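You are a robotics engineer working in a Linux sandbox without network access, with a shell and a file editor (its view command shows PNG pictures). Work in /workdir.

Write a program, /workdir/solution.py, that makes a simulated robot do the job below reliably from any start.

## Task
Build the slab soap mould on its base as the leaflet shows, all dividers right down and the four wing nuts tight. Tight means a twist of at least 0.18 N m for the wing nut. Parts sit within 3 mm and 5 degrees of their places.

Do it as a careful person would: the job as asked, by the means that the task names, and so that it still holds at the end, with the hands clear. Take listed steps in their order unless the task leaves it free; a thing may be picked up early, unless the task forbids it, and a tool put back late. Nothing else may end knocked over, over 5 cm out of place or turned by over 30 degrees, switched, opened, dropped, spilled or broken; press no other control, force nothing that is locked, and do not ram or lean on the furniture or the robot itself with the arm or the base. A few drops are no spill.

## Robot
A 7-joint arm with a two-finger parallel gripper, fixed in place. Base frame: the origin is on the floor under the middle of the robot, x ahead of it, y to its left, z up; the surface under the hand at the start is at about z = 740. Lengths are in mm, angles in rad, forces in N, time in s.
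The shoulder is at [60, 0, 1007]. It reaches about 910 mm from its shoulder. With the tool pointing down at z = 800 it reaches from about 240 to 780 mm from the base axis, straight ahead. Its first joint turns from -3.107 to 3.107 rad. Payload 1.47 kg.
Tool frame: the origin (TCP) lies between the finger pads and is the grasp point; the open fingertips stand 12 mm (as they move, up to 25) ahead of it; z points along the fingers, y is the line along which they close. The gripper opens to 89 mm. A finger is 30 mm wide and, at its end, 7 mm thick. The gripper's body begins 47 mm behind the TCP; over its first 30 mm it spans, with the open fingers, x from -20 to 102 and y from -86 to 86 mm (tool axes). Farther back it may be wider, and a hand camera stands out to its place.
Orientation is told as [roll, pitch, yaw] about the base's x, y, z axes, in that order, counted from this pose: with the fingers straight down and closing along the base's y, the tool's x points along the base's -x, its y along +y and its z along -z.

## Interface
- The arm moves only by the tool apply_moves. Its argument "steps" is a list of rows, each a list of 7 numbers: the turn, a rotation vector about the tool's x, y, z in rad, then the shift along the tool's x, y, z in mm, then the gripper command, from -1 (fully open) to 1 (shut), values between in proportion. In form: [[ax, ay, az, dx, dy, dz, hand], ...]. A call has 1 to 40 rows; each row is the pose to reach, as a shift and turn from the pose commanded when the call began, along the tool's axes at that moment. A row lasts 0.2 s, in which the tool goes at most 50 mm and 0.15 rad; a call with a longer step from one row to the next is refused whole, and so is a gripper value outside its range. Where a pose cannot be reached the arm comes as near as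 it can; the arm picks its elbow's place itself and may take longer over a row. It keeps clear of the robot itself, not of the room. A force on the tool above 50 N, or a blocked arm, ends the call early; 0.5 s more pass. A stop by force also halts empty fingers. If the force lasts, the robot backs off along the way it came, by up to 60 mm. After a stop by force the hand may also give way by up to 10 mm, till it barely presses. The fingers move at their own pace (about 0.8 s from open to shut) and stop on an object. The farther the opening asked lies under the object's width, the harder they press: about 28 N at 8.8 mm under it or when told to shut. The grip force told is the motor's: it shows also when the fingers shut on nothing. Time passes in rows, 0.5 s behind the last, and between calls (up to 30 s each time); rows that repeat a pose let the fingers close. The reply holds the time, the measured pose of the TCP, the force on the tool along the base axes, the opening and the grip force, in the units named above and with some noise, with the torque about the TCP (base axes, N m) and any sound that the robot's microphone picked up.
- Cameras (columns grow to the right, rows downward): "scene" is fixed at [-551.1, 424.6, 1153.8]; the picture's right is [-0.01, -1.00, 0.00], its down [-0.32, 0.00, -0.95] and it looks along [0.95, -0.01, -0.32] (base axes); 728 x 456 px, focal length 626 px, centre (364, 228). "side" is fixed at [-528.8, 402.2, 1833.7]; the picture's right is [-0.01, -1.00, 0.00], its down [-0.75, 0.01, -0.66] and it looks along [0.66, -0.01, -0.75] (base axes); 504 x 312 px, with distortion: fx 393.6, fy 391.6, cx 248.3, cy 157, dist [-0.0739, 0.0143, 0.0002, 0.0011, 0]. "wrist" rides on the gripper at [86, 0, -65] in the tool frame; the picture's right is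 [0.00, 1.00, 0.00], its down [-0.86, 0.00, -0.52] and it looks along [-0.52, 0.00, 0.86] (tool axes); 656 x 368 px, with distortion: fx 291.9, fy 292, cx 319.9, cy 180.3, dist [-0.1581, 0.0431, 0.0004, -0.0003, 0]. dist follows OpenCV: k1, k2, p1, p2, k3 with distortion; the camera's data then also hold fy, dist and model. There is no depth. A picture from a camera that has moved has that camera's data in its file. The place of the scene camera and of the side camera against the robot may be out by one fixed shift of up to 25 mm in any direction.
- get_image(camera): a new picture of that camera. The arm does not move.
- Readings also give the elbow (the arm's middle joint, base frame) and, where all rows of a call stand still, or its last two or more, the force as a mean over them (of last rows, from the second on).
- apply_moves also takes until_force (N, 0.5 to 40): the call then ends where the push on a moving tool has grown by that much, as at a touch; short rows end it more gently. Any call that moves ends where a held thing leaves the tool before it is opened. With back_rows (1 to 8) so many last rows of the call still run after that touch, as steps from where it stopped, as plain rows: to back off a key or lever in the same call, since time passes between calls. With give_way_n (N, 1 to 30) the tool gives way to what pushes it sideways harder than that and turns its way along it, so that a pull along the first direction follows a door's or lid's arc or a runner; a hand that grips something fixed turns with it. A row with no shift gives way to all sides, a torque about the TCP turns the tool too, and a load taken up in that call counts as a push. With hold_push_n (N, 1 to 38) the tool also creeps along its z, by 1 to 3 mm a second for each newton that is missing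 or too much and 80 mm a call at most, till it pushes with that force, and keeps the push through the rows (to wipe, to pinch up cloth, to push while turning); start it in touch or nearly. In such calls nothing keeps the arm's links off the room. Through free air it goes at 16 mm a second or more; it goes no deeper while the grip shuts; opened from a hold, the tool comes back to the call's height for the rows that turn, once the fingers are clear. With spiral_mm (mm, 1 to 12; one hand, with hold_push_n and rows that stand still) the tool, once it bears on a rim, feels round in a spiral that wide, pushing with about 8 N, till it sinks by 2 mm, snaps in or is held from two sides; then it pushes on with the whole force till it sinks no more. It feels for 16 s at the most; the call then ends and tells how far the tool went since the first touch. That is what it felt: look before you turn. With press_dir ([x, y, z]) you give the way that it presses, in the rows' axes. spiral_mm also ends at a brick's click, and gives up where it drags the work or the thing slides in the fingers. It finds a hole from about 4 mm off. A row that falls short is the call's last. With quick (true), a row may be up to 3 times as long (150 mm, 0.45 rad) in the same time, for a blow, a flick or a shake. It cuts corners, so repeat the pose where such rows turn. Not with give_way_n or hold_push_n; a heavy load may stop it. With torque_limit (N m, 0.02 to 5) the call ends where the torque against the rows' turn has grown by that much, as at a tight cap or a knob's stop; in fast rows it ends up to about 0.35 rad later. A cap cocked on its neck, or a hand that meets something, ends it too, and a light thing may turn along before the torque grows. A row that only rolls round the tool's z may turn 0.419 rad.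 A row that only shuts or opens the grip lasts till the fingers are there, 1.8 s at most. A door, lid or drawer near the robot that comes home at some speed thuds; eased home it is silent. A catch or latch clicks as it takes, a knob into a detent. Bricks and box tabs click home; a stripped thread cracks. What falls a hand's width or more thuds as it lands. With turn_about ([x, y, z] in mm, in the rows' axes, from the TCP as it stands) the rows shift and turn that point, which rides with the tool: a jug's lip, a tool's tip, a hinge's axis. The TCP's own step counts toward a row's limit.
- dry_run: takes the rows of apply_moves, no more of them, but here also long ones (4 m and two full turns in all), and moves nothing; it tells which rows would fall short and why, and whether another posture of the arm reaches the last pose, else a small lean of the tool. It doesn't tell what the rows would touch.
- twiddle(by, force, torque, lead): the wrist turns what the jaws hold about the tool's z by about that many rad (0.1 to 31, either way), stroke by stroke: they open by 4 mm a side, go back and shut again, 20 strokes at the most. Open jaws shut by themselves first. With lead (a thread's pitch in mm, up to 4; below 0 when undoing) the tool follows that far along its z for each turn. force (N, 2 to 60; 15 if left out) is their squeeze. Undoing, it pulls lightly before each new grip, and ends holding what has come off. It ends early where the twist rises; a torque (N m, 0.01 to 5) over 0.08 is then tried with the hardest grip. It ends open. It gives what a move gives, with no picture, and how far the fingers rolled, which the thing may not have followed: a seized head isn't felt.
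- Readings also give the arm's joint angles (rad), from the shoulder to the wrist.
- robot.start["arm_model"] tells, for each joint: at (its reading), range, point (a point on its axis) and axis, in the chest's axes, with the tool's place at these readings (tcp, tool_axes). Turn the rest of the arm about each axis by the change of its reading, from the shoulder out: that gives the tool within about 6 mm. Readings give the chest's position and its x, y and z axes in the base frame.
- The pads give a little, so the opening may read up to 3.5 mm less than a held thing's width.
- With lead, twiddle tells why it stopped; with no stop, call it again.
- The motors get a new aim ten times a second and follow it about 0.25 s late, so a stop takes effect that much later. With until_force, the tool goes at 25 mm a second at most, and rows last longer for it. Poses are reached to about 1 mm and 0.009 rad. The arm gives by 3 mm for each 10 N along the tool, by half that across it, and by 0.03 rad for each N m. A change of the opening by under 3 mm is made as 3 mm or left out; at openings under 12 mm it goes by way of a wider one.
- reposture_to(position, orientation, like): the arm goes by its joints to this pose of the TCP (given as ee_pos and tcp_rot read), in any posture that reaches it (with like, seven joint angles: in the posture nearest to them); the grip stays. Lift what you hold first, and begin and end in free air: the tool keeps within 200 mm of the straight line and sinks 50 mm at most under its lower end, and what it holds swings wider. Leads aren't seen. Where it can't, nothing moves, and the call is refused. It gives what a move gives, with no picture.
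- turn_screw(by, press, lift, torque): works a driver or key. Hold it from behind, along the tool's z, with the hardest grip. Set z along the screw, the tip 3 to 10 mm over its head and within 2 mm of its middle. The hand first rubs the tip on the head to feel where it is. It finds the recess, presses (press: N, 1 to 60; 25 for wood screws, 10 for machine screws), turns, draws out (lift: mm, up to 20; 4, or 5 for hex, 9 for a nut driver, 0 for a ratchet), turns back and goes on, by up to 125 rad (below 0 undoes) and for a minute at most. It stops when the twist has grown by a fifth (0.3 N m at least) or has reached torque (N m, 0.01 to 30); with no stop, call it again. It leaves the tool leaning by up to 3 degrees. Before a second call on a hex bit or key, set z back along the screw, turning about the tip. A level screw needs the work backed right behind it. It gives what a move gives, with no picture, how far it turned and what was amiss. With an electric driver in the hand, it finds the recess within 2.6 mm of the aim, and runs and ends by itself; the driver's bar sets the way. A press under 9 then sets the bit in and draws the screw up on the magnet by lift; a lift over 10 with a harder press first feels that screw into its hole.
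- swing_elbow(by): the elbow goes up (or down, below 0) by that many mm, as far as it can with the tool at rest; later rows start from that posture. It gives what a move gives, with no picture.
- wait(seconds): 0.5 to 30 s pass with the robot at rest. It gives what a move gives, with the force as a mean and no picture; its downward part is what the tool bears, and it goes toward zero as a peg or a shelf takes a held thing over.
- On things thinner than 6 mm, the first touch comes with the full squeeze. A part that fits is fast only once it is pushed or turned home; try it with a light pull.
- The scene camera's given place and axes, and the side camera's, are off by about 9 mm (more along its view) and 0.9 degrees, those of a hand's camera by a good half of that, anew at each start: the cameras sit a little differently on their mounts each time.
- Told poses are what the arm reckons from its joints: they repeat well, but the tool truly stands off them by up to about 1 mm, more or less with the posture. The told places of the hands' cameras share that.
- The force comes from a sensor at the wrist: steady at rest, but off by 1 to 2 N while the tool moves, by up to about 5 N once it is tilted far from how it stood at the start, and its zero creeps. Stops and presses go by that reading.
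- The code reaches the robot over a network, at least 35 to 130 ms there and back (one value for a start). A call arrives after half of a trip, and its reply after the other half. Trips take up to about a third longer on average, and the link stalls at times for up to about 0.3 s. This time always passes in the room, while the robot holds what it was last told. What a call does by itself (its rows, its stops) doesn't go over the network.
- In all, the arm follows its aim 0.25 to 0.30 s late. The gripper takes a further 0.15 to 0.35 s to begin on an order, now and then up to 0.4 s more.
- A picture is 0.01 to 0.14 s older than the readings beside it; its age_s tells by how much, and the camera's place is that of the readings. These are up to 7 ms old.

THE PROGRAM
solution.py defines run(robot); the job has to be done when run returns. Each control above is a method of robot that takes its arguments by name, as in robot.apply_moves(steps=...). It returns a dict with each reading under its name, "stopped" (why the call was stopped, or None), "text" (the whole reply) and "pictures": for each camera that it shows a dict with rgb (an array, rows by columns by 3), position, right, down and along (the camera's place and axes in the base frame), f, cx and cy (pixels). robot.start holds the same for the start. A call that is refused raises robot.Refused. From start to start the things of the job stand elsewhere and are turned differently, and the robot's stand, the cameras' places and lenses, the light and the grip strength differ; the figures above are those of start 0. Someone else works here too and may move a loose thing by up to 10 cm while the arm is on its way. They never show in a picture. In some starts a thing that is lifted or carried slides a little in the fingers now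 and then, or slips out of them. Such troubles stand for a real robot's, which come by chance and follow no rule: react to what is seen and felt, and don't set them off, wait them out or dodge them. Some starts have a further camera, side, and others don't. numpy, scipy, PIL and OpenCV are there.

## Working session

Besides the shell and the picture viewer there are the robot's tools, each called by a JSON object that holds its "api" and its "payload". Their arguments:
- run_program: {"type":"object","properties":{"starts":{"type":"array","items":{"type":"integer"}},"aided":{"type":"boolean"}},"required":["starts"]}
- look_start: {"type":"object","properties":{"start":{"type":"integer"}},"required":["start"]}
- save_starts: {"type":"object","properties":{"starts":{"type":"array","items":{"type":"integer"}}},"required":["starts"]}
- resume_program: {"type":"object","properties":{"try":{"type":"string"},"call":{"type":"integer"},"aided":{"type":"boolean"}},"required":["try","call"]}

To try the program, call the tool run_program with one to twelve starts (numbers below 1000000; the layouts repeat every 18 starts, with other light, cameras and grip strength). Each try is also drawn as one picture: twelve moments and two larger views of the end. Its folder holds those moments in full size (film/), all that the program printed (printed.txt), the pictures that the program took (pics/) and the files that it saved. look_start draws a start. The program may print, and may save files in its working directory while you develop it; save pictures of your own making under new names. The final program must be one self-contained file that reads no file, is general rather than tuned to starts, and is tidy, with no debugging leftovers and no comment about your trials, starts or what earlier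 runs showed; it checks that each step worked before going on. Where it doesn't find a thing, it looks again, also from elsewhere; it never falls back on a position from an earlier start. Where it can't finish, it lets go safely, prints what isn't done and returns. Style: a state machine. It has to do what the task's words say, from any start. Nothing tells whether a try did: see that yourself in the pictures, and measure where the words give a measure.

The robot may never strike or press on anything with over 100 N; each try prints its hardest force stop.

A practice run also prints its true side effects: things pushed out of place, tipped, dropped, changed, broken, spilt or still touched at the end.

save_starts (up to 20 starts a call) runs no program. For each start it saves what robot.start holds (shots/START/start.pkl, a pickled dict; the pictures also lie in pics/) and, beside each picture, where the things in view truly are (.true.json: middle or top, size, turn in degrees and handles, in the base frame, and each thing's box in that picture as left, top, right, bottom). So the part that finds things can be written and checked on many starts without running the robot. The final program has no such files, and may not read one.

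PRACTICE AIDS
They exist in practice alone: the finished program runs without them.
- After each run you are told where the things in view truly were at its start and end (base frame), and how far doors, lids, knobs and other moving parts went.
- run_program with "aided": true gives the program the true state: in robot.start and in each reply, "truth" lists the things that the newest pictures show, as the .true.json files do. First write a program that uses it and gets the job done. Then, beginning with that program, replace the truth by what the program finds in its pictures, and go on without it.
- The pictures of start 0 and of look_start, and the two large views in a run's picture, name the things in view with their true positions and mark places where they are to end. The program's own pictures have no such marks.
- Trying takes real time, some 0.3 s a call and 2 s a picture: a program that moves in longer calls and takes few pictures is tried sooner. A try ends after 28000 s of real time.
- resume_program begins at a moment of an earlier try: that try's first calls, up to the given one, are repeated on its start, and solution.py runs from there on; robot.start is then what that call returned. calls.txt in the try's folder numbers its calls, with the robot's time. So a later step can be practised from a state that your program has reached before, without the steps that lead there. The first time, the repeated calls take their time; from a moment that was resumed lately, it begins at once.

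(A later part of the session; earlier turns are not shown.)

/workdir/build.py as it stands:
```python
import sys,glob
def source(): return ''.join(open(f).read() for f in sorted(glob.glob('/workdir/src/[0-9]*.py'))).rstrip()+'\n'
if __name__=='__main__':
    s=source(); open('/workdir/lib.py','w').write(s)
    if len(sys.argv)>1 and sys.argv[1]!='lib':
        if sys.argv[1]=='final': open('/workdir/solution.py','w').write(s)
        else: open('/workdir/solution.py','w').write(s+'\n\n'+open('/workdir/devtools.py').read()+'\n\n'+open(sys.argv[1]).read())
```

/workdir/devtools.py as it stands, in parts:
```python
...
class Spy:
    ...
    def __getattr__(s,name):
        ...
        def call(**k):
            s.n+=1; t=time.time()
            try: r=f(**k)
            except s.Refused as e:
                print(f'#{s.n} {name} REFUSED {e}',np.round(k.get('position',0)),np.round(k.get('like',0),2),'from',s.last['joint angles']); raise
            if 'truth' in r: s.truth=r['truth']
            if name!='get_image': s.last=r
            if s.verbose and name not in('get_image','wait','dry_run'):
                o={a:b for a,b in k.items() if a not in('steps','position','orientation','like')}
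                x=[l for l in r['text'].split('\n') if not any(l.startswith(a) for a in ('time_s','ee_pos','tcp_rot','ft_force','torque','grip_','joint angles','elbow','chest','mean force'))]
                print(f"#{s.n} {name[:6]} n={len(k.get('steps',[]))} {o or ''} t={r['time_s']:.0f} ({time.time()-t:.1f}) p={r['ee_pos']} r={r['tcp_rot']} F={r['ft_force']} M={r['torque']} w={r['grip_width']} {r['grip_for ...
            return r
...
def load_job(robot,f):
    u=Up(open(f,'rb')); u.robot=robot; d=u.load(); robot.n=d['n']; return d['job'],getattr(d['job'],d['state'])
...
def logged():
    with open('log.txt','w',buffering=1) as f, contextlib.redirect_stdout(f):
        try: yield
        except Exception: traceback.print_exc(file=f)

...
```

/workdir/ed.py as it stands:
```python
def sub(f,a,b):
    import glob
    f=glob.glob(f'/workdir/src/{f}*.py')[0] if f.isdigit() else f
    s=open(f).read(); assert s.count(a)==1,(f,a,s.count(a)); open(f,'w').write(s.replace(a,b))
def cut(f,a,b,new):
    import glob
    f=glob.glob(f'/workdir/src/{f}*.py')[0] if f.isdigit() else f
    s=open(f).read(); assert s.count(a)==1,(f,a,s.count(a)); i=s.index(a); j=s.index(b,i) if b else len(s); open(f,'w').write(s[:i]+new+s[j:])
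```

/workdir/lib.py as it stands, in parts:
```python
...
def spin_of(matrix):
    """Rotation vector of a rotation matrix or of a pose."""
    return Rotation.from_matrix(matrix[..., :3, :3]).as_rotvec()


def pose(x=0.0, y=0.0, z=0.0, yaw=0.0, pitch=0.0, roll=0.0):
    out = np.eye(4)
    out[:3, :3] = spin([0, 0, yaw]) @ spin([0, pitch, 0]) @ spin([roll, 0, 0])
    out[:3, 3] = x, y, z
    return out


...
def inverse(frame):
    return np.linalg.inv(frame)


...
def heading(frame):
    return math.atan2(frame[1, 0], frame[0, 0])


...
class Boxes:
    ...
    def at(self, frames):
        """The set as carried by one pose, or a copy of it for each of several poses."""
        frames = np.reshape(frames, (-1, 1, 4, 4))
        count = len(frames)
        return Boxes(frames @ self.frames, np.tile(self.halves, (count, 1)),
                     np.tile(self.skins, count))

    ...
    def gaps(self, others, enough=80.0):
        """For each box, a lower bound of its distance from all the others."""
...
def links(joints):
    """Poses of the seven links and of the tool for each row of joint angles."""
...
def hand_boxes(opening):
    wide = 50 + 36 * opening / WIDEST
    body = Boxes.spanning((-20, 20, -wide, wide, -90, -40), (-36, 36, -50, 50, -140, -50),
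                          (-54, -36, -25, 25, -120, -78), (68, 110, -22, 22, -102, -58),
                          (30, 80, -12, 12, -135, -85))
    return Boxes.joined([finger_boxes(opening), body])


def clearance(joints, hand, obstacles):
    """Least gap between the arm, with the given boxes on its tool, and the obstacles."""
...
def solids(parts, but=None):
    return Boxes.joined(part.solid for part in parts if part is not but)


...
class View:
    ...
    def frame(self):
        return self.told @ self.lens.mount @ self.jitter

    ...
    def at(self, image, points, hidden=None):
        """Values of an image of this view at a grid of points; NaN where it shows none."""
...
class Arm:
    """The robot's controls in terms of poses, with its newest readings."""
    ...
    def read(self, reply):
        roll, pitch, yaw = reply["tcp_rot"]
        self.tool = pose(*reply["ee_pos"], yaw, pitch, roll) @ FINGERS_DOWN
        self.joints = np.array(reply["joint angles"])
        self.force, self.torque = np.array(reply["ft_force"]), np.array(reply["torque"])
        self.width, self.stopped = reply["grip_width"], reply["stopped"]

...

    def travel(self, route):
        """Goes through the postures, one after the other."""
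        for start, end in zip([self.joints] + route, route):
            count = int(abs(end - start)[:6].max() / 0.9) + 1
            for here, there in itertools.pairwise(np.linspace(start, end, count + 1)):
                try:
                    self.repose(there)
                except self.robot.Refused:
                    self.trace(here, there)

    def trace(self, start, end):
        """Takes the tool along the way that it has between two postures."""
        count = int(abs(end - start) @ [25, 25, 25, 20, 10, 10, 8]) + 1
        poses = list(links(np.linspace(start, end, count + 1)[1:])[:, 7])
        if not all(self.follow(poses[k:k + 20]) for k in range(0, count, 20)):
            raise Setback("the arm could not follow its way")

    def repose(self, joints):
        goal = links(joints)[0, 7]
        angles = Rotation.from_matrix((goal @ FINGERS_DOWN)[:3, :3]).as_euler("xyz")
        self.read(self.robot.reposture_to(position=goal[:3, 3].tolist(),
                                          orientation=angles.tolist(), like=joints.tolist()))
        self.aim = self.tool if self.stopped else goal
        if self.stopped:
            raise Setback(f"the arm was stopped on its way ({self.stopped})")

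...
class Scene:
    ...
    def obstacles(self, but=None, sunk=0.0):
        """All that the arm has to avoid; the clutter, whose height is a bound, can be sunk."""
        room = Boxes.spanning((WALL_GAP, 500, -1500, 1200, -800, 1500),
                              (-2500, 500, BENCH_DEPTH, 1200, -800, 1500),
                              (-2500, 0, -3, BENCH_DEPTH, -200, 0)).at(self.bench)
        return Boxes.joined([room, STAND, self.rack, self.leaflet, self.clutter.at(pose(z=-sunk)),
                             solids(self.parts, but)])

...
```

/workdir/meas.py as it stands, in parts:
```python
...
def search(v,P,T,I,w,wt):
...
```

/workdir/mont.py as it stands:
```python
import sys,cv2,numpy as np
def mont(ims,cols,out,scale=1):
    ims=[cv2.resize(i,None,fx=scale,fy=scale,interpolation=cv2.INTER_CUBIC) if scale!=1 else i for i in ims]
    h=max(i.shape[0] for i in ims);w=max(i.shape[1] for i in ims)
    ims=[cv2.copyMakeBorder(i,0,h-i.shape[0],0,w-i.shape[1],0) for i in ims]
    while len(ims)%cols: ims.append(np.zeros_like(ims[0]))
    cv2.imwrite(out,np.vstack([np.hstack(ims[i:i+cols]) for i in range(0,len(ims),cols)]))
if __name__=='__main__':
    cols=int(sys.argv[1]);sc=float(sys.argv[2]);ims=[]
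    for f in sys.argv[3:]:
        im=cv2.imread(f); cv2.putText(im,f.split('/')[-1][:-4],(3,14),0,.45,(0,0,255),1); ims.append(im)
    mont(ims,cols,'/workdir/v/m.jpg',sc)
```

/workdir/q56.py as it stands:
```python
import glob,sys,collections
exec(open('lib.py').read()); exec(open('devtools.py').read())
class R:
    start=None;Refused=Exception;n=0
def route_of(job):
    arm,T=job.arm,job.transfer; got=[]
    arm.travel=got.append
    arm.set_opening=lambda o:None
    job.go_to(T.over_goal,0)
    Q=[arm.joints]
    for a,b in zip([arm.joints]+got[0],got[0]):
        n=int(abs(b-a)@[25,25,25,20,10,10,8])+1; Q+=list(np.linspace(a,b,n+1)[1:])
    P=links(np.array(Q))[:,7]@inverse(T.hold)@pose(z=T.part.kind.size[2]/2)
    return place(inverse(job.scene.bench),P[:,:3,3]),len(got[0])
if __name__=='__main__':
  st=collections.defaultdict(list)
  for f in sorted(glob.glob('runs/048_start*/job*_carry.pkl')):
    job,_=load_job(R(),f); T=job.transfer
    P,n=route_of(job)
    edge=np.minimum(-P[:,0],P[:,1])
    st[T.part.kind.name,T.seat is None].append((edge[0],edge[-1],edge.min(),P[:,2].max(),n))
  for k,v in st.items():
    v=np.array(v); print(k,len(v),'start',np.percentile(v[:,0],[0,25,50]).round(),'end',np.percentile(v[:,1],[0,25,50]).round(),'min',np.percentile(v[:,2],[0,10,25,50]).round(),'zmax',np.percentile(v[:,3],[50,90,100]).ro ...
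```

```bash
cd /workdir && cat > q60.py <<'E'
exec(open('q57.py').read().split("if __name__=='__main__':\n  from")[0])
from mont import mont
job,_=load_job(R(),'runs/049_start56/job0592_carry.pkl'); sc=job.scene
print('base',sc.base.frame[:3,3].round(),np.degrees(heading(sc.base.frame)))
ob=sc.obstacles(job.held); hand=hand_boxes(38)
a=np.array([0.222, 0.093, -0.009, 2.545, -0.058, 0.342, 0.738]); b=np.array([ 0.54,-0.05,-0.26,2.94,0.16,-0.48,0.01])
for q in np.linspace(a,b,9):
    T=links(q)[0]; print(T[7,:3,3].round(),T[5,:3,3].round(),T[3,:3,3].round(),clearance(q,hand,ob).round(),hand.at(T[7]).gaps(solids(sc.mould)).round()[-5:],(T[7]@pose(86,0,-65))[:3,3].round())
print(job.transfer.over_goal,links(job.transfer.over_goal)[0,7,:3,3])
E
python3 q60.py; grep -c REFUSED runs/04[189]*/log.txt | grep -v ":0"; grep -h REFUSED runs/04[189]*/log.txt | cut -c1-200; python3 - <<'E'
import re
for l in open('/workdir/runs/049_start56/calls.txt'):
    if re.match(r'\s*(58[0-9]|59[0-8])\b',l): print(l[:200].rstrip())
E
```

```text
base [387. 356. 741.] -44.10003642123537
[478.  90. 800.] [ 366.   66. 1031.] [ 138.   17. 1294.] [32.] [48. 35. 49. 80. 80.] [543.  49. 876.]
[480.  94. 803.] [ 352.   66. 1025.] [ 132.   17. 1295.] [26.] [39. 26. 49. 80. 80.] [542.  58. 883.]
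[481.  98. 807.] [ 338.   65. 1020.] [ 127.   17. 1297.] [19.] [31. 19. 51. 80. 80.] [540.  66. 891.]
[481. 100. 813.] [ 324.   64. 1014.] [ 122.   16. 1298.] [17.] [24. 17. 54. 80. 80.] [536.  72. 901.]
[480. 100. 819.] [ 309.   63. 1009.] [ 117.   15. 1299.] [19.] [19. 21. 59. 80. 80.] [530.  77. 912.]
[479. 100. 827.] [ 295.   61. 1004.] [ 112.   14. 1300.] [18.] [18. 27. 64. 80. 80.] [523.  81. 924.]
[477.  97. 836.] [280.  59. 999.] [ 107.   12. 1301.] [22.] [22. 34. 76. 80. 80.] [514.  83. 936.]
[473.  94. 845.] [265.  57. 994.] [ 102.   10. 1301.] [31.] [31. 42. 80. 80. 80.] [503.  85. 948.]
[468.  89. 855.] [250.  55. 990.] [  98.    7. 1302.] [41.] [41. 52. 80. 80. 80.] [490.  86. 961.]
[ 0.41  0.59 -0.35  2.88 -0.32 -1.35  0.11] [466.86  90.49 813.16]
runs/049_start56/log.txt:1
#594 reposture_to REFUSED it found no way there; nothing moved [470.  90. 859.] [ 0.54 -0.05 -0.26  2.94  0.16 -0.48  0.01] from [0.222, 0.093, -0.009, 2.545, -0.058, 0.342, 0.738]
580 1010.4 s reposture_to
581 1011.4 s wait
582 1011.5 s get_image
583 1014.1 s reposture_to
584 1015.5 s reposture_to
585 1017.0 s reposture_to
586 1018.0 s wait
587 1018.1 s get_image
588 1019.1 s apply_moves
589 1021.3 s apply_moves
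590 1023.0 s apply_moves
591 1025.2 s apply_moves
592 1026.3 s apply_moves
593 1028.4 s reposture_to
594 1033.0 s apply_moves
595 1034.1 s apply_moves
596 1034.2 s get_image
597 1035.7 s wait
598 1036.9 s reposture_to
```

```bash
cd /workdir && ls runs/049_start56/pics | grep png | tr '\n' ' ' | cut -c1-900; ls runs/049_start56/film; cat x_r.py; cat resume.txt
```

```text
000_scene.png 000_side.png 000_wrist.png 001_scene.png 006_wrist.png 010_wrist.png 015_wrist.png 020_wrist.png 026_wrist.png 029_wrist.png 034_wrist.png 039_wrist.png 044_wrist.png 047_wrist.png 051_wrist.png 054_wrist.png 058_wrist.png 061_wrist.png 069_wrist.png 074_wrist.png 082_wrist.png 093_wrist.png 098_wrist.png 102_wrist.png 109_wrist.png 124_wrist.png 130_wrist.png 134_wrist.png 141_wrist.png 151_wrist.png 157_wrist.png 161_wrist.png 168_wrist.png 189_wrist.png 195_wrist.png 199_wrist.png 207_wrist.png 217_wrist.png 227_wrist.png 231_wrist.png 239_wrist.png 248_wrist.png 258_wrist.png 263_wrist.png 270_wrist.png 280_wrist.png 291_wrist.png 295_wrist.png 302_wrist.png 312_wrist.png 322_wrist.png 326_wrist.png 333_wrist.png 343_wrist.png 354_wrist.png 359_wrist.png 367_wrist.png 377_wrist.png 388_wrist.png 393_wrist.png 399_wrist.png 408_wrist.png 414_wrist.png 418_wrist.png 425_w
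00_0s.png
01_30s.png
02_114s.png
03_172s.png
04_243s.png
05_340s.png
06_531s.png
07_736s.png
08_911s.png
09_1034s.png
10_1313s.png
11_1485s.png
def resumed(robot):
    import glob
    run=open('/workdir/resume.txt').read().split()
    t=robot.start['time_s']; best=None
    for r in run:
        calls={int(l.split()[0]):float(l.split()[1]) for l in open(f'/workdir/runs/{r}/calls.txt') if l[0].isdigit()}
        for f in glob.glob(f'/workdir/runs/{r}/job*.pkl'):
            d=abs(calls.get(int(os.path.basename(f)[3:7]),1e9)-t)
            if best is None or d<best[0]: best=(d,f)
    print('resume',best)
    return load_job(robot,best[1])
041_start37
```

```bash
cd /workdir && python3 - <<'E'
import cv2,glob
from mont import mont
fs=[f for f in sorted(glob.glob('runs/049_start56/pics/*.png')) if 585<=int(f.split('/')[-1].split('_')[0])<=597]
print(fs)
ims=[cv2.imread('runs/049_start56/film/09_1034s.png')]+[cv2.imread(f) for f in fs]
print([i.shape for i in ims])
mont(ims,2,'v/m.jpg',0.95)
E
```

```text
[]
[(400, 640, 3)]
```

View /workdir/v/m.jpg

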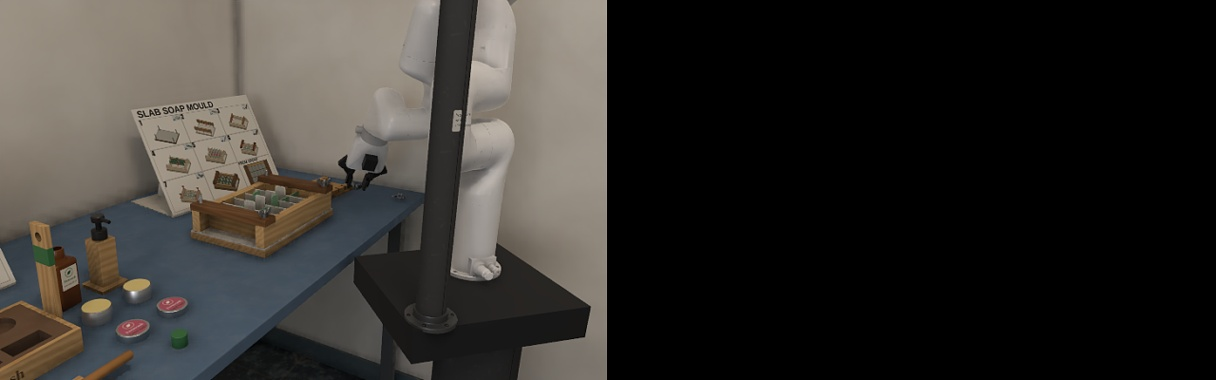

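```bash
cd /workdir && grep -H "REFUSED" runs/0*/log.txt | sed 's/reposture_to REFUSED//; s/nothing moved//; s/runs.//; s/.log.txt//' | cut -c1-200 | tail -12; cat > q61.py <<'E'
import glob,re,collections,numpy as np
st=collections.defaultdict(list)
for f in sorted(glob.glob('runs/04[189]_start*/log.txt')):
    for l in open(f):
        m=re.match(r'== (\d+) (\w+) (.*) t=',l)
        if m: state=(m[2],m[3]=='wing nut')
        m=re.search(r'q=\[([^\]]*)\]',l)
        if m and l.startswith('#'):
            q=np.array(m[1].split(),float); st[state].append(q)
for k,v in st.items():
    v=np.array(v); 
    if v[:,3].max()>2.6: print(k,len(v),np.percentile(v[:,3],[90,99,100]).round(2),(v[:,3]>2.8).sum(),'q6min',v[:,5].min())
E
python3 q61.py
```

```text
026_start13:#231  it found no way there;  [385. 522. 899.] [ 0.75  0.57  0.35  1.48 -0.21  1.12 -2.73] from [1.049, 0.581, -0.215, 0.651, 0.642, 1.484, 2.852]
036_start30:#159  it found no way there;  [435. 450. 898.] [ 0.88  0.45  0.    1.64  0.    1.05 -1.54] from [1.063, 0.489, -0.258, 1.105, 0.632, 1.295, 2.658]
038_start2:#187  it found no way there;  [-141.  506.  895.] [ 1.47  0.5   0.8   2.47 -2.39  1.6  -2.03] from [1.452, 0.415, 0.545, 2.234, -1.599, 1.436, -1.941]
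038_start3:#372  it found no way there;  [200. 508. 963.] [ 1.39 -0.08  0.03  2.41  1.31  0.04  0.08] from [1.274, 0.019, 0.044, 2.398, 1.009, 0.555, 1.4]
038_start3:#375  it found no way there;  [ 259.  447. 1028.] [ 1.53 -0.18  0.    2.43  1.61 -0.47 -1.25] from [1.314, -0.08, 0.105, 2.412, 1.311, 0.051, 0.077]
039_start7:#199  it found no way there;  [ 29. 451. 840.] [ 1.86  1.02  0.35  1.48 -1.12  2.18  1.15] from [1.682, 0.784, 0.173, 1.384, -0.621, 1.778, 1.265]
039_start7:#202  it found no way there;  [ -4. 400. 810.] [ 1.94  1.03  0.35  1.55 -0.98  2.17  1.29] from [1.847, 1.018, 0.367, 1.48, -1.124, 2.187, 1.155]
049_start56:#594  it found no way there;  [470.  90. 859.] [ 0.54 -0.05 -0.26  2.94  0.16 -0.48  0.01] from [0.222, 0.093, -0.009, 2.545, -0.058, 0.342, 0.738]
('approach', False) 1391 [2.3  2.76 2.92] 11 q6min 0.36
('grasp', False) 1925 [2.45 2.89 2.97] 28 q6min 0.37
('carry', False) 1287 [2.1  2.58 2.83] 3 q6min -1.23
('enter', False) 3927 [2.11 2.45 2.81] 1 q6min -1.35
('insert', False) 1326 [2.18 2.5  2.82] 1 q6min -1.4
('press', False) 1268 [2.06 2.36 2.82] 1 q6min -1.18
('survey', False) 478 [2.44 2.78 3.03] 4 q6min 0.37
('sight_fallen', False) 78 [2.29 2.9  2.9 ] 2 q6min 0.15
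('sight_nut', True) 972 [2.94 3.02 3.04] 264 q6min -1.26
('approach', True) 905 [2.94 3.01 3.04] 212 q6min -0.99
('grasp', True) 1112 [2.5  2.72 2.76] 0 q6min 0.0
('carry', True) 756 [2.56 2.78 2.98] 5 q6min -1.34
('set_down', True) 431 [2.64 2.78 2.92] 2 q6min -1.46
('recover', True) 41 [2.67 2.99 3.04] 2 q6min -0.62
('survey', True) 509 [2.52 2.82 2.85] 16 q6min -0.62
('recover', False) 25 [2.7  2.88 2.88] 2 q6min 0.42
('drag', True) 6 [2.78 2.79 2.79] 0 q6min 0.4
```

```bash
cd /workdir && cat > x_h.py <<'E'
def run(robot):
    with logged():
        robot=Spy(robot,True); arm=Arm(robot); arm.opening=0
        a=arm.joints; b=np.array([ 0.54,-0.05,-0.26,2.94,0.16,-0.48,0.01]); c=np.array([ 0.41,0.59,-0.35,2.88,-0.32,-1.35,0.11])
        P=links(np.linspace(a,b,11)[1:])[:,7]
        rows=[[*map(float,spin_of(inverse(arm.aim)@f)),*map(float,(inverse(arm.aim)@f)[:3,3]),1.0] for f in P]
        print(robot.dry_run(steps=rows)['text'])
        for q in [b]+list(np.linspace(a,b,5)[1:])+list(np.linspace(b,c,4)[1:]):
            try: print('want',q.round(2)); arm.repose(q)
            except robot.Refused: pass
E
python3 build.py x_h.py
```

```text
(no output)
```

{"api": "resume_program", "payload": {"try": "049_start56", "call": 593, "aided": true}}

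```text
start 56: the program ran to its end; ended at 1028 s after 2 calls; force stops 0; side effects: slab nut is still touched; picture: runs/050_start56/film.png
truly, at the start (base frame, mm): mould base middle [389.0, 355.0, 791.0], turned -44.0 degrees; side board middle [324.0, 566.0, 765.0], turned -137.0 degrees; end board middle [161.0, 576.0, 765.0], turned -137.0 degrees; clamp bar middle [193.0, 303.0, 747.0], turned 55.0 degrees; side board middle [222.0, 541.0, 765.0], turned -133.0 degrees; end board middle [103.0, 594.0, 765.0], turned -135.0 degrees; clamp bar middle [385.0, 134.0, 747.0], turned 41.0 degrees; long divider middle [650.0, 129.0, 779.0], turned 38.0 degrees; long divider middle [669.0, 104.0, 779.0], turned 38.0 degrees; cross divider middle [571.0, 230.0, 779.0], turned 38.0 degrees; cross divider middle [590.0, 205.0, 779.0], turned 38.0 degrees; cross divider middle [610.0, 180.0, 779.0], turned 38.0 degrees; cross divider middle [630.0, 155.0, 779.0], turned 38.0 degrees; wing nut middle [462.0, 7.0, 750.0], turned 41.0 degrees; wing nut middle [511.0, -39.0, 748.0], turned -129.0 degrees; wing nut middle [515.0, 68.0, 750.0], turned 40.0 degrees
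truly, at the end (base frame, mm): mould base middle [388.0, 354.0, 791.0], turned -44.0 degrees; side board middle [325.0, 290.0, 787.0], turned -44.0 degrees; end board middle [470.0, 276.0, 787.0], turned 46.0 degrees; clamp bar middle [484.0, 262.0, 819.0], turned 136.0 degrees; side board middle [451.0, 420.0, 787.0], turned 136.0 degrees; end board middle [306.0, 434.0, 787.0], turned -134.0 degrees; clamp bar middle [291.0, 448.0, 819.0], turned 136.0 degrees; long divider middle [369.0, 336.0, 795.0], turned -44.0 degrees; long divider middle [407.0, 375.0, 795.0], turned -44.0 degrees; cross divider middle [341.0, 401.0, 795.0], turned 46.0 degrees; cross divider middle [372.0, 371.0, 795.0], turned -134.0 degrees; cross divider middle [404.0, 340.0, 795.0], turned -134.0 degrees; cross divider middle [436.0, 310.0, 795.0], turned 46.0 degrees; wing nut middle [229.0, 383.0, 837.0], turned -53.0 degrees; wing nut middle [511.0, -39.0, 748.0], turned -129.0 degrees; wing nut middle [422.0, 197.0, 837.0], turned -94.0 degrees
```

```bash
cd /workdir && cut -c1-420 runs/050_start56/log.txt
```

```text
every row is in reach
want [ 0.54 -0.05 -0.26  2.94  0.16 -0.48  0.01]
Traceback (most recent call last):
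  File "solution.py", line 2513, in call
    try: r=f(**k)
           ~^^^^^
Refused: it found no way there; nothing moved

During handling of the above exception, another exception occurred:

Traceback (most recent call last):
  File "solution.py", line 2598, in logged
    try: yield
         ^^^^^
  File "solution.py", line 2628, in run
    try: print('want',q.round(2)); arm.repose(q)
                                   ~~~~~~~~~~^^^
  File "solution.py", line 1399, in repose
    self.read(self.robot.reposture_to(position=goal[:3, 3].tolist(),
              ~~~~~~~~~~~~~~~~~~~~~~~^^^^^^^^^^^^^^^^^^^^^^^^^^^^^^^
  File "solution.py", line 2515, in call
    print(f'#{s.n} {name} REFUSED {e}',np.round(k.get('position',0)),np.round(k.get('like',0),2),'from',s.last['joint angles']); raise
                                                                                                        ~~~~~~^^^^^^^^^^^^^^^^
KeyError: 'joint angles'
```

```bash
cd /workdir && sed -i "s/if name!='get_image': s.last=r/if name not in('get_image','dry_run'): s.last=r/" devtools.py && python3 build.py x_h.py
```

```text
(no output)
```

{"api": "resume_program", "payload": {"try": "049_start56", "call": 593}}

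```text
start 56: the program ran to its end; ended at 1036 s after 9 calls; force stops 0; side effects: slab nut is still touched; picture: runs/051_start56/film.png
truly, at the start (base frame, mm): mould base middle [389.0, 355.0, 791.0], turned -44.0 degrees; side board middle [324.0, 566.0, 765.0], turned -137.0 degrees; end board middle [161.0, 576.0, 765.0], turned -137.0 degrees; clamp bar middle [193.0, 303.0, 747.0], turned 55.0 degrees; side board middle [222.0, 541.0, 765.0], turned -133.0 degrees; end board middle [103.0, 594.0, 765.0], turned -135.0 degrees; clamp bar middle [385.0, 134.0, 747.0], turned 41.0 degrees; long divider middle [650.0, 129.0, 779.0], turned 38.0 degrees; long divider middle [669.0, 104.0, 779.0], turned 38.0 degrees; cross divider middle [571.0, 230.0, 779.0], turned 38.0 degrees; cross divider middle [590.0, 205.0, 779.0], turned 38.0 degrees; cross divider middle [610.0, 180.0, 779.0], turned 38.0 degrees; cross divider middle [630.0, 155.0, 779.0], turned 38.0 degrees; wing nut middle [462.0, 7.0, 750.0], turned 41.0 degrees; wing nut middle [511.0, -39.0, 748.0], turned -129.0 degrees; wing nut middle [515.0, 68.0, 750.0], turned 40.0 degrees
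truly, at the end (base frame, mm): mould base middle [388.0, 354.0, 791.0], turned -44.0 degrees; side board middle [325.0, 290.0, 787.0], turned -44.0 degrees; end board middle [470.0, 276.0, 787.0], turned 46.0 degrees; clamp bar middle [484.0, 262.0, 819.0], turned 136.0 degrees; side board middle [451.0, 420.0, 787.0], turned 136.0 degrees; end board middle [306.0, 434.0, 787.0], turned -134.0 degrees; clamp bar middle [291.0, 448.0, 819.0], turned 136.0 degrees; long divider middle [369.0, 336.0, 795.0], turned -44.0 degrees; long divider middle [407.0, 375.0, 795.0], turned -44.0 degrees; cross divider middle [341.0, 401.0, 795.0], turned 46.0 degrees; cross divider middle [372.0, 371.0, 795.0], turned -134.0 degrees; cross divider middle [404.0, 340.0, 795.0], turned -134.0 degrees; cross divider middle [436.0, 310.0, 795.0], turned 46.0 degrees; wing nut middle [229.0, 383.0, 837.0], turned -53.0 degrees; wing nut middle [511.0, -39.0, 748.0], turned -129.0 degrees; wing nut middle [422.0, 197.0, 837.0], turned -94.0 degrees
```

```bash
cd /workdir && cut -c1-260 runs/051_start56/log.txt
```

```text
every row is in reach
want [ 0.54 -0.05 -0.26  2.94  0.16 -0.48  0.01]
#2 reposture_to REFUSED it found no way there; nothing moved [468.  89. 855.] [ 0.54 -0.05 -0.26  2.94  0.16 -0.48  0.01] from [0.222, 0.093, -0.009, 2.545, -0.058, 0.342, 0.738]
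want [ 0.3   0.06 -0.07  2.64 -0.    0.14  0.56]
#3 repost n=0  t=1030 (0.5) p=[480.5, 97.7, 807.5] r=[-0.159, 0.262, 2.801] F=[-0.1, 0.2, -0.3] M=[-0.04, -0.04, -0.03] w=38.1 28.0 q=[ 0.21  0.06  0.02  2.64 -0.04  0.14  0.58] 
want [ 0.38  0.02 -0.13  2.74  0.05 -0.07  0.37]
#4 repost n=0  t=1030 (0.5) p=[480.8, 99.8, 818.8] r=[-0.19, 0.41, 2.925] F=[0.4, -0.1, -0.4] M=[-0.04, 0.02, -0.03] w=38.1 27.5 q=[ 0.19  0.02  0.04  2.74 -0.03 -0.08  0.44] 
want [ 0.46 -0.01 -0.2   2.84  0.11 -0.27  0.19]
#5 repost n=0  t=1032 (0.5) p=[476.7, 97.4, 835.9] r=[-0.171, 0.565, 3.051] F=[-0.2, 0.1, -0.4] M=[-0.04, -0.05, -0.02] w=38.1 28.3 q=[ 0.19 -0.01  0.06  2.84  0.06 -0.27  0.23] 
want [ 0.54 -0.05 -0.26  2.94  0.16 -0.48  0.01]
#6 repost n=0  t=1033 (0.5) p=[467.7, 89.2, 855.4] r=[-0.075, 0.722, -3.074] F=[-0.1, -0.2, -0.3] M=[-0.01, -0.04, -0.02] w=38.1 27.7 q=[ 0.52 -0.05 -0.24  2.94  0.17 -0.48  0.  ] 
want [ 0.5   0.16 -0.29  2.92  0.   -0.77  0.04]
#7 repost n=0  t=1034 (0.5) p=[483.2, 82.6, 842.7] r=[0.021, 0.836, -2.944] F=[-0.4, 0.0, -0.1] M=[-0.04, -0.03, -0.01] w=38.1 28.1 q=[ 0.48  0.16 -0.27  2.92  0.   -0.77  0.04] 
want [ 0.45  0.38 -0.32  2.9  -0.16 -1.06  0.08]
#8 repost n=0  t=1035 (0.5) p=[481.7, 85.4, 827.0] r=[0.057, 0.93, -2.827] F=[-0.2, 0.4, 0.1] M=[-0.07, 0.0, -0.06] w=38.1 27.9 q=[ 0.46  0.38 -0.32  2.9  -0.16 -1.06  0.08] 
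want [ 0.41  0.59 -0.35  2.88 -0.32 -1.35  0.11]
#9 repost n=0  t=1036 (0.5) p=[464.8, 91.9, 811.5] r=[-0.003, 1.011, -2.781] F=[0.0, 0.5, 0.0] M=[-0.07, 0.02, -0.07] w=38.1 27.7 q=[ 0.37  0.58 -0.31  2.88 -0.31 -1.35  0.08] 
```

```bash
cd /workdir && cat > e_.py <<'E'
from ed import *
cut('60','''    def travel(self, route):''','''    def repose(self, joints):''','''    def travel(self, route):
        """Goes through the postures, one after the other."""
        for start, end in zip([self.joints] + route, route):
            count = int(abs(end - start)[:6].max() / 0.9) + 1
            for here, there in itertools.pairwise(np.linspace(start, end, count + 1)):
                self.pass_on(here, there)

    def pass_on(self, start, end, halvings=4):
        """Goes from one posture to the next; by halves if the robot finds no way in one go."""
        try:
            self.repose(end)
        except self.robot.Refused:
            if not halvings:
                raise
            for here, there in itertools.pairwise(np.linspace(start, end, 3)):
                self.pass_on(here, there, halvings - 1)

''')
E
python3 e_.py; for r in 039_start7:199 038_start3:372 036_start30:159; do grep -B2 "^#${r#*:} reposture_to REF" runs/${r%:*}/log.txt | cut -c1-130; grep -E "^ *($((${r#*:}-1))) " runs/${r%:*}/calls.txt; done
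cat > x_h.py <<'E'
def run(robot):
    with logged():
        robot=Spy(robot,True); arm=Arm(robot); arm.opening=0
        G={1.682:[[ 1.86,1.02,0.35,1.48,-1.12,2.18,1.15],[ 1.94,1.03,0.35,1.55,-0.98,2.17,1.29]],
           1.274:[[ 1.39,-0.08,0.03,2.41,1.31,0.04,0.08],[ 1.53,-0.18,0.,2.43,1.61,-0.47,-1.25]],
           1.063:[[ 0.88,0.45,0.,1.64,0.,1.05,-1.54]]}
        print(arm.joints)
        arm.travel(list(np.array(G[min(G,key=lambda k:abs(k-arm.joints[0]))])))
E
python3 build.py x_h.py
```

```text
#197 repost n=0  t=334 (0.9) p=[129.1, 603.0, 960.8] r=[0.098, 0.108, -2.988] F=[-0.3, 0.5, -2.4] M=[-0.11, 0.09, -0.01] w=50.0 20
#198 repost n=0  t=335 (0.7) p=[77.4, 491.5, 848.9] r=[0.903, 0.156, -2.346] F=[-2.3, -1.5, -1.8] M=[0.03, -0.1, 0.28] w=50.0 21.7
#199 reposture_to REFUSED it found no way there; nothing moved [ 29. 451. 840.] [ 1.86  1.02  0.35  1.48 -1.12  2.18  1.15] from [
198 335.0 s reposture_to
== 370 carry long divider t=650 real=638
#371 repost n=0  t=655 (2.0) p=[126.7, 480.9, 883.4] r=[-0.002, -0.606, 2.223] F=[0.1, -1.2, -0.4] M=[0.1, -0.02, -0.05] w=25.9 27
#372 reposture_to REFUSED it found no way there; nothing moved [200. 508. 963.] [ 1.39 -0.08  0.03  2.41  1.31  0.04  0.08] from [
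371 655.0 s reposture_to
#157 repost n=0  t=274 (1.0) p=[691.4, 231.0, 909.3] r=[-0.002, 0.0, 0.555] F=[0.2, -0.3, -0.4] M=[0.06, 0.03, 0.0] w=4.0 20.8 q=[
#158 repost n=0  t=277 (1.1) p=[399.6, 586.6, 1125.9] r=[0.37, -0.445, 1.156] F=[-0.1, 0.2, -0.1] M=[-0.05, -0.01, 0.01] w=4.0 20.
#159 reposture_to REFUSED it found no way there; nothing moved [435. 450. 898.] [ 0.88  0.45  0.    1.64  0.    1.05 -1.54] from [
158 276.6 s reposture_to
```

{"api": "resume_program", "payload": {"try": "039_start7", "call": 198}}

```text
start 7: the program ran to its end; ended at 339 s after 9 calls; force stops 0; side effects: slab side is still touched; picture: runs/052_start7/film.png
truly, at the start (base frame, mm): mould base middle [361.0, 523.0, 791.0], turned -35.0 degrees; side board middle [177.0, 636.0, 765.0], turned -135.0 degrees; end board middle [60.0, 684.0, 765.0], turned -138.0 degrees; clamp bar middle [187.0, 436.0, 747.0], turned 37.0 degrees; side board middle [83.0, 634.0, 765.0], turned -133.0 degrees; end board middle [27.0, 722.0, 765.0], turned -127.0 degrees; clamp bar middle [353.0, 264.0, 747.0], turned 37.0 degrees; long divider middle [625.0, 263.0, 779.0], turned 47.0 degrees; long divider middle [648.0, 241.0, 779.0], turned 47.0 degrees; cross divider middle [531.0, 351.0, 779.0], turned 47.0 degrees; cross divider middle [555.0, 329.0, 779.0], turned 47.0 degrees; cross divider middle [578.0, 307.0, 779.0], turned 47.0 degrees; cross divider middle [601.0, 285.0, 779.0], turned 47.0 degrees; wing nut middle [426.0, 128.0, 750.0], turned 0.0 degrees; wing nut middle [471.0, 69.0, 748.0], turned -38.0 degrees; wing nut middle [498.0, 188.0, 750.0], turned 66.0 degrees
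truly, at the end (base frame, mm): mould base middle [361.0, 523.0, 791.0], turned -35.0 degrees; side board middle [310.0, 450.0, 787.0], turned -35.0 degrees; end board middle [60.0, 684.0, 765.0], turned -138.0 degrees; clamp bar middle [187.0, 436.0, 747.0], turned 37.0 degrees; side board middle [67.0, 524.0, 838.0], turned -104.0 degrees; end board middle [27.0, 722.0, 765.0], turned -127.0 degrees; clamp bar middle [353.0, 264.0, 747.0], turned 37.0 degrees; long divider middle [625.0, 263.0, 779.0], turned 47.0 degrees; long divider middle [648.0, 241.0, 779.0], turned 47.0 degrees; cross divider middle [531.0, 351.0, 779.0], turned 47.0 degrees; cross divider middle [555.0, 329.0, 779.0], turned 47.0 degrees; cross divider middle [578.0, 307.0, 779.0], turned 47.0 degrees; cross divider middle [601.0, 285.0, 779.0], turned 47.0 degrees; wing nut middle [426.0, 128.0, 750.0], turned 0.0 degrees; wing nut middle [471.0, 69.0, 748.0], turned -38.0 degrees; wing nut middle [498.0, 188.0, 750.0], turned 66.0 degrees
```

{"api": "resume_program", "payload": {"try": "038_start3", "call": 371}}

```text
start 3: the program ran to its end; ended at 662 s after 6 calls; force stops 0; side effects: slab long is still touched; picture: runs/053_start3/film.png
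truly, at the start (base frame, mm): mould base middle [394.0, 413.0, 791.0], turned -36.0 degrees; side board middle [229.0, 560.0, 765.0], turned -135.0 degrees; end board middle [179.0, 635.0, 765.0], turned -131.0 degrees; clamp bar middle [158.0, 317.0, 747.0], turned 51.0 degrees; side board middle [146.0, 544.0, 765.0], turned -134.0 degrees; end board middle [47.0, 620.0, 765.0], turned -129.0 degrees; clamp bar middle [363.0, 119.0, 747.0], turned 46.0 degrees; long divider middle [666.0, 199.0, 779.0], turned 34.0 degrees; long divider middle [684.0, 173.0, 779.0], turned 34.0 degrees; cross divider middle [594.0, 305.0, 779.0], turned 34.0 degrees; cross divider middle [612.0, 279.0, 779.0], turned 34.0 degrees; cross divider middle [630.0, 252.0, 779.0], turned 34.0 degrees; cross divider middle [648.0, 226.0, 779.0], turned 34.0 degrees; wing nut middle [514.0, 103.0, 750.0], turned 44.0 degrees; wing nut middle [530.0, -19.0, 748.0], turned 45.0 degrees; wing nut middle [461.0, 146.0, 750.0], turned 52.0 degrees
truly, at the end (base frame, mm): mould base middle [394.0, 413.0, 791.0], turned -36.0 degrees; side board middle [342.0, 340.0, 787.0], turned -36.0 degrees; end board middle [303.0, 481.0, 787.0], turned -126.0 degrees; clamp bar middle [158.0, 317.0, 747.0], turned 51.0 degrees; side board middle [447.0, 486.0, 787.0], turned 144.0 degrees; end board middle [487.0, 347.0, 787.0], turned 54.0 degrees; clamp bar middle [363.0, 119.0, 747.0], turned 46.0 degrees; long divider middle [274.0, 468.0, 1000.0], turned 144.0 degrees; long divider middle [379.0, 391.0, 795.0], turned -36.0 degrees; cross divider middle [590.0, 305.0, 779.0], turned 35.0 degrees; cross divider middle [609.0, 279.0, 779.0], turned 35.0 degrees; cross divider middle [628.0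, 253.0, 779.0], turned 35.0 degrees; cross divider middle [646.0, 227.0, 779.0], turned 35.0 degrees; wing nut middle [514.0, 103.0, 750.0], turned 44.0 degrees; wing nut middle [530.0, -19.0, 748.0], turned 45.0 degrees; wing nut middle [461.0, 146.0, 750.0], turned 52.0 degrees
```

```bash
cd /workdir && cut -c1-230 runs/052_start7/log.txt | head -30; echo; cut -c1-230 runs/053_start3/log.txt | head -30; cat src/40_camera.py
```

```text
[ 1.68  0.78  0.17  1.38 -0.62  1.78  1.26]
#1 reposture_to REFUSED it found no way there; nothing moved [ 29. 451. 838.] [ 1.86  1.02  0.35  1.48 -1.12  2.18  1.15] from [1.682, 0.784, 0.173, 1.384, -0.621, 1.778, 1.265]
#2 repost n=0  t=336 (0.7) p=[60.6, 461.2, 837.2] r=[1.26, 0.093, -2.048] F=[-2.6, -2.2, -1.1] M=[0.03, 0.06, 0.4] w=50.0 20.8 q=[ 1.77  0.9   0.26  1.44 -0.87  1.97  1.21] 
#3 reposture_to REFUSED it found no way there; nothing moved [ 29. 451. 838.] [ 1.86  1.02  0.35  1.48 -1.12  2.18  1.15] from [1.773, 0.897, 0.258, 1.44, -0.869, 1.974, 1.211]
#4 repost n=0  t=337 (0.6) p=[47.3, 454.2, 837.2] r=[1.426, 0.046, -1.911] F=[-2.0, -1.9, -1.2] M=[-0.04, 0.1, 0.32] w=50.0 20.8 q=[ 1.83  0.96  0.29  1.45 -0.99  2.08  1.18] 
#5 reposture_to REFUSED it found no way there; nothing moved [ 29. 451. 838.] [ 1.86  1.02  0.35  1.48 -1.12  2.18  1.15] from [1.826, 0.962, 0.291, 1.454, -0.99, 2.077, 1.176]
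#6 repost n=0  t=338 (0.5) p=[38.7, 452.2, 837.2] r=[1.498, 0.023, -1.847] F=[-1.9, -1.9, -1.0] M=[-0.06, 0.15, 0.3] w=50.0 20.8 q=[ 1.85  0.99  0.32  1.47 -1.05  2.12  1.16] 
#7 reposture_to REFUSED it found no way there; nothing moved [ 29. 451. 838.] [ 1.86  1.02  0.35  1.48 -1.12  2.18  1.15] from [1.847, 0.988, 0.316, 1.468, -1.051, 2.124, 1.162]
#8 repost n=0  t=339 (0.5) p=[34.5, 451.2, 838.4] r=[1.533, 0.012, -1.813] F=[-1.9, -2.2, -0.9] M=[-0.07, 0.16, 0.35] w=50.0 21.5 q=[ 1.87  1.    0.31  1.48 -1.07  2.14  1.15] 
#9 reposture_to REFUSED it found no way there; nothing moved [ 29. 451. 838.] [ 1.86  1.02  0.35  1.48 -1.12  2.18  1.15] from [1.868, 0.995, 0.311, 1.48, -1.072, 2.138, 1.152]
Traceback (most recent call last):
  File "solution.py", line 1389, in pass_on
    self.repose(end)
    ~~~~~~~~~~~^^^^^
  File "solution.py", line 1399, in repose
    self.read(self.robot.reposture_to(position=goal[:3, 3].tolist(),
              ~~~~~~~~~~~~~~~~~~~~~~~^^^^^^^^^^^^^^^^^^^^^^^^^^^^^^^
  File "solution.py", line 2513, in call
    try: r=f(**k)
           ~^^^^^
Refused: it found no way there; nothing moved

During handling of the above exception, another exception occurred:

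[1.27 0.02 0.04 2.4  1.01 0.56 1.4 ]
#1 reposture_to REFUSED it found no way there; nothing moved [202. 508. 964.] [ 1.39 -0.08  0.03  2.41  1.31  0.04  0.08] from [1.274, 0.019, 0.044, 2.398, 1.009, 0.555, 1.4]
#2 repost n=0  t=657 (0.9) p=[163.7, 506.1, 922.9] r=[-0.584, -0.398, 2.842] F=[-0.2, -2.1, -0.7] M=[0.22, -0.05, -0.03] w=25.9 28.3 q=[ 1.29 -0.03  0.08  2.4   1.16  0.3   0.74] 
#3 repost n=0  t=658 (0.9) p=[201.7, 507.7, 963.4] r=[-0.792, 0.108, -3.138] F=[-0.2, -2.8, -0.9] M=[0.28, -0.06, 0.03] w=25.9 27.8 q=[ 1.34 -0.08  0.08  2.41  1.3   0.04  0.09] 
#4 reposture_to REFUSED it found no way there; nothing moved [ 258.  447. 1028.] [ 1.53 -0.18  0.    2.43  1.61 -0.47 -1.25] from [1.339, -0.079, 0.082, 2.41, 1.304, 0.04, 0.087]
#5 repost n=0  t=660 (1.0) p=[233.8, 486.6, 1000.3] r=[-0.679, 0.646, -2.874] F=[-0.5, -3.5, -1.0] M=[0.33, -0.09, 0.12] w=25.9 28.1 q=[ 1.48 -0.14 -0.01  2.46  1.32 -0.22 -0.45] 
#6 repost n=0  t=662 (0.9) p=[258.0, 446.2, 1026.7] r=[-0.002, 0.962, -2.197] F=[-0.8, -3.5, -0.8] M=[0.29, -0.11, 0.21] w=25.9 27.8 q=[ 1.49 -0.18  0.03  2.44  1.59 -0.46 -1.23] 
# ---------------------------------------------------------------- pictures

class Lens:
    """What is learnt about a camera: how it truly sits, and its white balance."""

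    def __init__(self):
        self.mount = np.eye(4)
        self.gain = np.ones(3, np.float32)


class View:
    """A picture with its camera; for the wrist camera also the hand that is in it."""

    def __init__(self, picture, lens, tool=None, opening=WIDEST):
        self.rgb, self.lens, self.tool = picture["rgb"], lens, tool
        axes = np.array([picture["right"], picture["down"], picture["along"]]).T
        self.told = nudge(np.r_[picture["position"], spin_of(axes)])
        self.focal = np.array([picture["f"], picture.get("fy", picture["f"])])
        self.centre = np.array([picture["cx"], picture["cy"]]) - 0.5
        self.dist = np.array(picture.get("dist", np.zeros(5)), float)
        self.size = np.array(self.rgb.shape[1::-1])
        self.jitter = np.eye(4)
        self.hand = NOTHING if tool is None else finger_boxes(opening).at(tool).grown(2.5)

    @property
    def frame(self):
        return self.told @ self.lens.mount @ self.jitter

    @property
    def eye(self):
        return self.frame[:3, 3]

    @property
    def light(self):
        """The picture in linear light."""
        return (self.rgb.astype(np.float32) / 160) ** 2 * self.lens.gain

    @property
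    def shades(self):
        return self.rgb.astype(np.float32) / 160 * np.sqrt(self.lens.gain)

    def tinted(self, tint):
        return self.light @ np.float32(tint)

    def likeness(self, material):
        """For each pixel, from 0 to 1, how near its hue is to that of the material."""
        logs = np.log(cv2.GaussianBlur(self.light, (0, 0), 0.6) + 0.002)
        misses = logs[..., ::2] - logs[..., 1:2] - material.hue
        return np.exp(-(misses ** 2).sum(-1) / 0.25 ** 2)

    def project(self, points):
        """Pixels of the points; far outside the picture for those beyond the lens's field."""
        local = place(inverse(self.frame), points)
        x, y = np.moveaxis(local[..., :2] / np.maximum(local[..., 2:], 1e-3), -1, 0)
        r = x * x + y * y
        k1, k2, p1, p2, k3 = self.dist
        bend = 1 + r * (k1 + r * (k2 + r * k3))
        out = np.stack([x * bend + 2 * p1 * x * y + p2 * (r + 2 * x * x),
                        y * bend + 2 * p2 * x * y + p1 * (r + 2 * y * y)], -1)
        return np.where(r[..., None] < 3, out * self.focal + self.centre, -1e3)

    def rays(self, pixels):
        """The ways from the eye through the pixels."""
        camera = np.vstack([np.c_[np.diag(self.focal), self.centre], UP])
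        flat = cv2.undistortPoints(np.reshape(pixels, (-1, 1, 2)), camera, self.dist)[:, 0]
        return np.c_[flat, np.ones(len(flat))] @ self.frame[:3, :3].T

    def shows(self, pixels, border=3):
        return ((pixels > border) & (pixels < self.size - 1 - border)).all(-1)

    def cover(self, boxes):
        """Mask of the pixels that the boxes cover."""
        mask = np.zeros(self.rgb.shape[:2], np.uint8)
        signs = np.array([s for s in itertools.product((-1, 0, 1), repeat=3) if any(s)])
        for frame, half, skin in zip(boxes.frames, boxes.halves, boxes.skins):
            pixels = self.project(place(frame, signs * (half + skin)))
            pixels = pixels[pixels[:, 0] != -1e3]
            if len(pixels) > 2:
                cv2.fillConvexPoly(mask, cv2.convexHull(np.int32(np.round(pixels))), 1)
        return mask > 0

    def at(self, image, points, hidden=None):
        """Values of an image of this view at a grid of points; NaN where it shows none."""
        blind = self.cover(self.hand) if hidden is None else self.cover(self.hand) | hidden
        image = image.astype(np.float32)
        image[blind] = np.nan
        pixels = self.project(points).astype(np.float32)
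        return cv2.remap(image, pixels, None, cv2.INTER_LINEAR,
                         borderMode=cv2.BORDER_CONSTANT, borderValue=(np.nan,) * 4)


class Edges:
    """The rims of a part in one view, and the picture's slopes across them.

    by_part and by_camera tell how the rims move in the picture with small changes of the
    pivot, a pose that carries the part, and of the camera's pose.
    """

    STEP = 0.25

    def __init__(self, part, view, others, reach, pivot):
        points, ways, inward = self._marks(part, view)
        pixels, along, across, pull = self._lay_out(view, points, ways, inward)
        clear = view.shows(pixels, reach + 2)
        clear &= ~Boxes.joined([others.grown(1.2), part.solid.grown(-0.3), view.hand]).hide(
            view.eye, points)
        self.count = int(clear.sum())
        points, pixels, along, across, pull = (
            a[clear] for a in (points, pixels, along, across, pull))
        self.offsets = np.arange(-reach, reach + 0.01, self.STEP)
        self.slopes = np.zeros((0, len(self.offsets)))
        if self.count:
            offsets = np.arange(-reach - 2, reach + 2.01, self.STEP)
            lines = pixels[:, None] + offsets[:, None] * across[:, None]
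            self.slopes = self._strengths(part, view, [lines + k * along[:, None]
                                                       for k in (-0.8, 0, 0.8)])
        local = pull @ pivot[:3, :3]
        self.by_part = np.c_[local, np.cross(place(inverse(pivot), points), local)]
        local = pull @ view.frame[:3, :3]
        self.by_camera = -np.c_[local, np.cross(place(inverse(view.frame), points), local)]

    def _marks(self, part, view):
        """Points on the rims, with the rims' ways and the ways into their faces.

        Where the wall under a rim shows and cannot be told from the top, its foot stands in.
        """
        kind, frame = part.kind, part.frame
        points, inward = place(frame, kind.points), kind.inward @ frame[:3, :3].T
        ways = np.cross(inward, frame[:3, 2])
        wall = -(self._lay_out(view, points, ways, inward)[3] @ frame[:3, 2]) * kind.drops
        at_foot = (wall < -0.4) & ((wall > -6) | kind.sheer | part.is_held)
        return points - np.outer(kind.drops * at_foot, frame[:3, 2]), ways, inward

    @staticmethod
    def _lay_out(view, points, ways, inward):
        """The points' pixels, the rims' ways there, and the pixels across them for each mm."""
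        pixels = view.project(points)
        moves = np.stack([view.project(points + 0.05 * axis) - pixels for axis in np.eye(3)], -1)
        along = unit(np.einsum("nij,nj->ni", moves, ways))
        across = np.c_[-along[:, 1], along[:, 0]]
        pull = np.einsum("ni,nij->nj", across, moves) / 0.05
        sign = np.sign((pull * inward).sum(1))[:, None]
        return pixels, along, across * sign, pull * sign

    def _slopes(self, image, lines):
        profile = np.mean([cv2.remap(image, np.float32(pixels), None, cv2.INTER_CUBIC)
                           for pixels in lines], 0)
        return ndimage.gaussian_filter1d(profile, 2.6, 1, order=1)[:, 8:-8] / self.STEP

    def _strengths(self, part, view, lines):
        return self._slopes(view.tinted(part.kind.material.tint), lines)

    def support(self, changes):
        """How well the picture bears out each of some small changes of the part's pose."""
        index = np.round((changes @ self.by_part.T - self.offsets[0]) / self.STEP).astype(int)
        inside = (index >= 0) & (index < len(self.offsets))
        strength = np.tanh(self.slopes / 0.12)
        return (strength[np.arange(self.count), index * inside] * inside).sum(1)

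    def found(self, near):
        """Offsets in pixels of the strongest edges near the rims, and which are real."""
        slopes, rows = self.slopes, np.arange(self.count)
        peaks = (slopes[:, 1:-1] >= slopes[:, :-2]) & (slopes[:, 1:-1] > slopes[:, 2:])
        worth = peaks * slopes[:, 1:-1] * np.exp(-0.5 * (self.offsets[1:-1] / near) ** 2)
        best = worth.argmax(1) + 1
        a, b, c = (slopes[rows, best + k] for k in (-1, 0, 1))
        fine = np.clip((a - c) / (2 * np.minimum(a - 2 * b + c, -1e-9)), -1, 1)
        return self.offsets[best] + fine * self.STEP, (b > 0.02) & (worth.max(1) > 0)


def robust_solve(design, wanted, spread, so_far, tolerance):
    """Least squares that lets outliers go, with a prior of the given spread on the total."""
    change = np.zeros(len(spread))
    for k in range(8):
        scale = tolerance * max(1, 3 - k)
        weights = 1 / (1 + ((wanted - design @ change) / scale) ** 2) ** 2 / tolerance ** 2
        normal = design.T @ (design * weights[:, None]) + np.diag(spread ** -2.0)
        change = np.linalg.solve(normal, design.T @ (weights * wanted) - so_far / spread ** 2)
    return change


def on_table(shift, turn):
    """Spread of a pose for a part that rests on something level."""
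    return np.array([shift, shift, 1e-3, 1e-6, 1e-6, turn])


def fit(parts, views, others, spread, marks=Edges):
    """Moves the parts, as one, onto their edges in the views, by up to about twice the spread.

    Returns the share of their rims that the pictures bear out.
    """
    first = parts[0]
    length = first.kind.size[0] / 2
    reaches = spread * [1, 1, 1, length, length, length]
    nearest = min(np.linalg.norm(view.eye - first.frame[:3, 3]) for view in views)
    scale = views[0].focal[0] / max(nearest - first.kind.size[2], 70)

    def all_edges(reach):
        return [marks(part, view, Boxes.joined([others, solids(parts, part)]), reach, first.frame)
                for part in parts for view in views]

    axes = [np.zeros(1)] * 6
    for k in np.argsort(-reaches)[:3]:
        steps = min(math.ceil(2 * reaches[k] * scale), 10)
        axes[k] = np.linspace(-2, 2, 2 * steps + 1) * spread[k]
    changes = np.array(list(itertools.product(*axes)))
    edges = all_edges(min(math.ceil(3.5 * reaches.max() * scale) + 2, 40))
    support = sum(e.support(changes) for e in edges)
    total = changes[np.argmax(support - 0.5 * ((changes / spread) ** 2).sum(1))]
    carry_along(parts, first.frame @ nudge(total))
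    for near in (3.0, 2.0, 1.2, 1.2):
        edges = all_edges(5)
        offsets, real = map(np.concatenate, zip(*(e.found(near) for e in edges)))
        design = np.concatenate([e.by_part for e in edges])[real]
        change = robust_solve(design, offsets[real], spread, total, near / 3)
        carry_along(parts, first.frame @ nudge(change))
        total = total + change
    return (abs(offsets[real] - design @ change) < 0.8).sum() / max(len(offsets), 25)


def calibrate(parts, views, nears):
    """Fits the parts and the way the wrist camera truly sits on the hand, all at once."""
    lens = views[0].lens
    spread = np.r_[[8, 8, 12, 0.015, 0.015, 0.015],
                   np.tile([20, 20, 0.4, 1e-6, 1e-6, 0.1], len(parts)),
                   np.tile([0.2, 0.2, 0.2, 4e-4, 4e-4, 4e-4], len(views))]
    total = np.zeros(len(spread))
    for near in nears:
        rows, wanted = [], []
        for (i, part), (j, view) in itertools.product(enumerate(parts), enumerate(views)):
            edges = Edges(part, view, solids(parts, part), math.ceil(2 * near) + 1, part.frame)
            offsets, real = edges.found(near)
            block = np.zeros((edges.count, len(spread) // 6, 6))
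            block[:, 0] = block[:, 1 + len(parts) + j] = edges.by_camera
            block[:, 1 + i] = edges.by_part
            rows.append(block.reshape(-1, len(spread))[real])
            wanted.append(offsets[real])
        design, wanted = np.concatenate(rows), np.concatenate(wanted)
        change = robust_solve(design, wanted, spread, total, near / 3)
        total += change
        steps = [nudge(six) for six in change.reshape(-1, 6)]
        lens.mount = lens.mount @ steps[0]
        for part, step in zip(parts, steps[1:]):
            part.frame = part.frame @ step
        for view, step in zip(views, steps[1 + len(parts):]):
            view.jitter = view.jitter @ step
    return float(np.median(abs(wanted - design @ change)))
```

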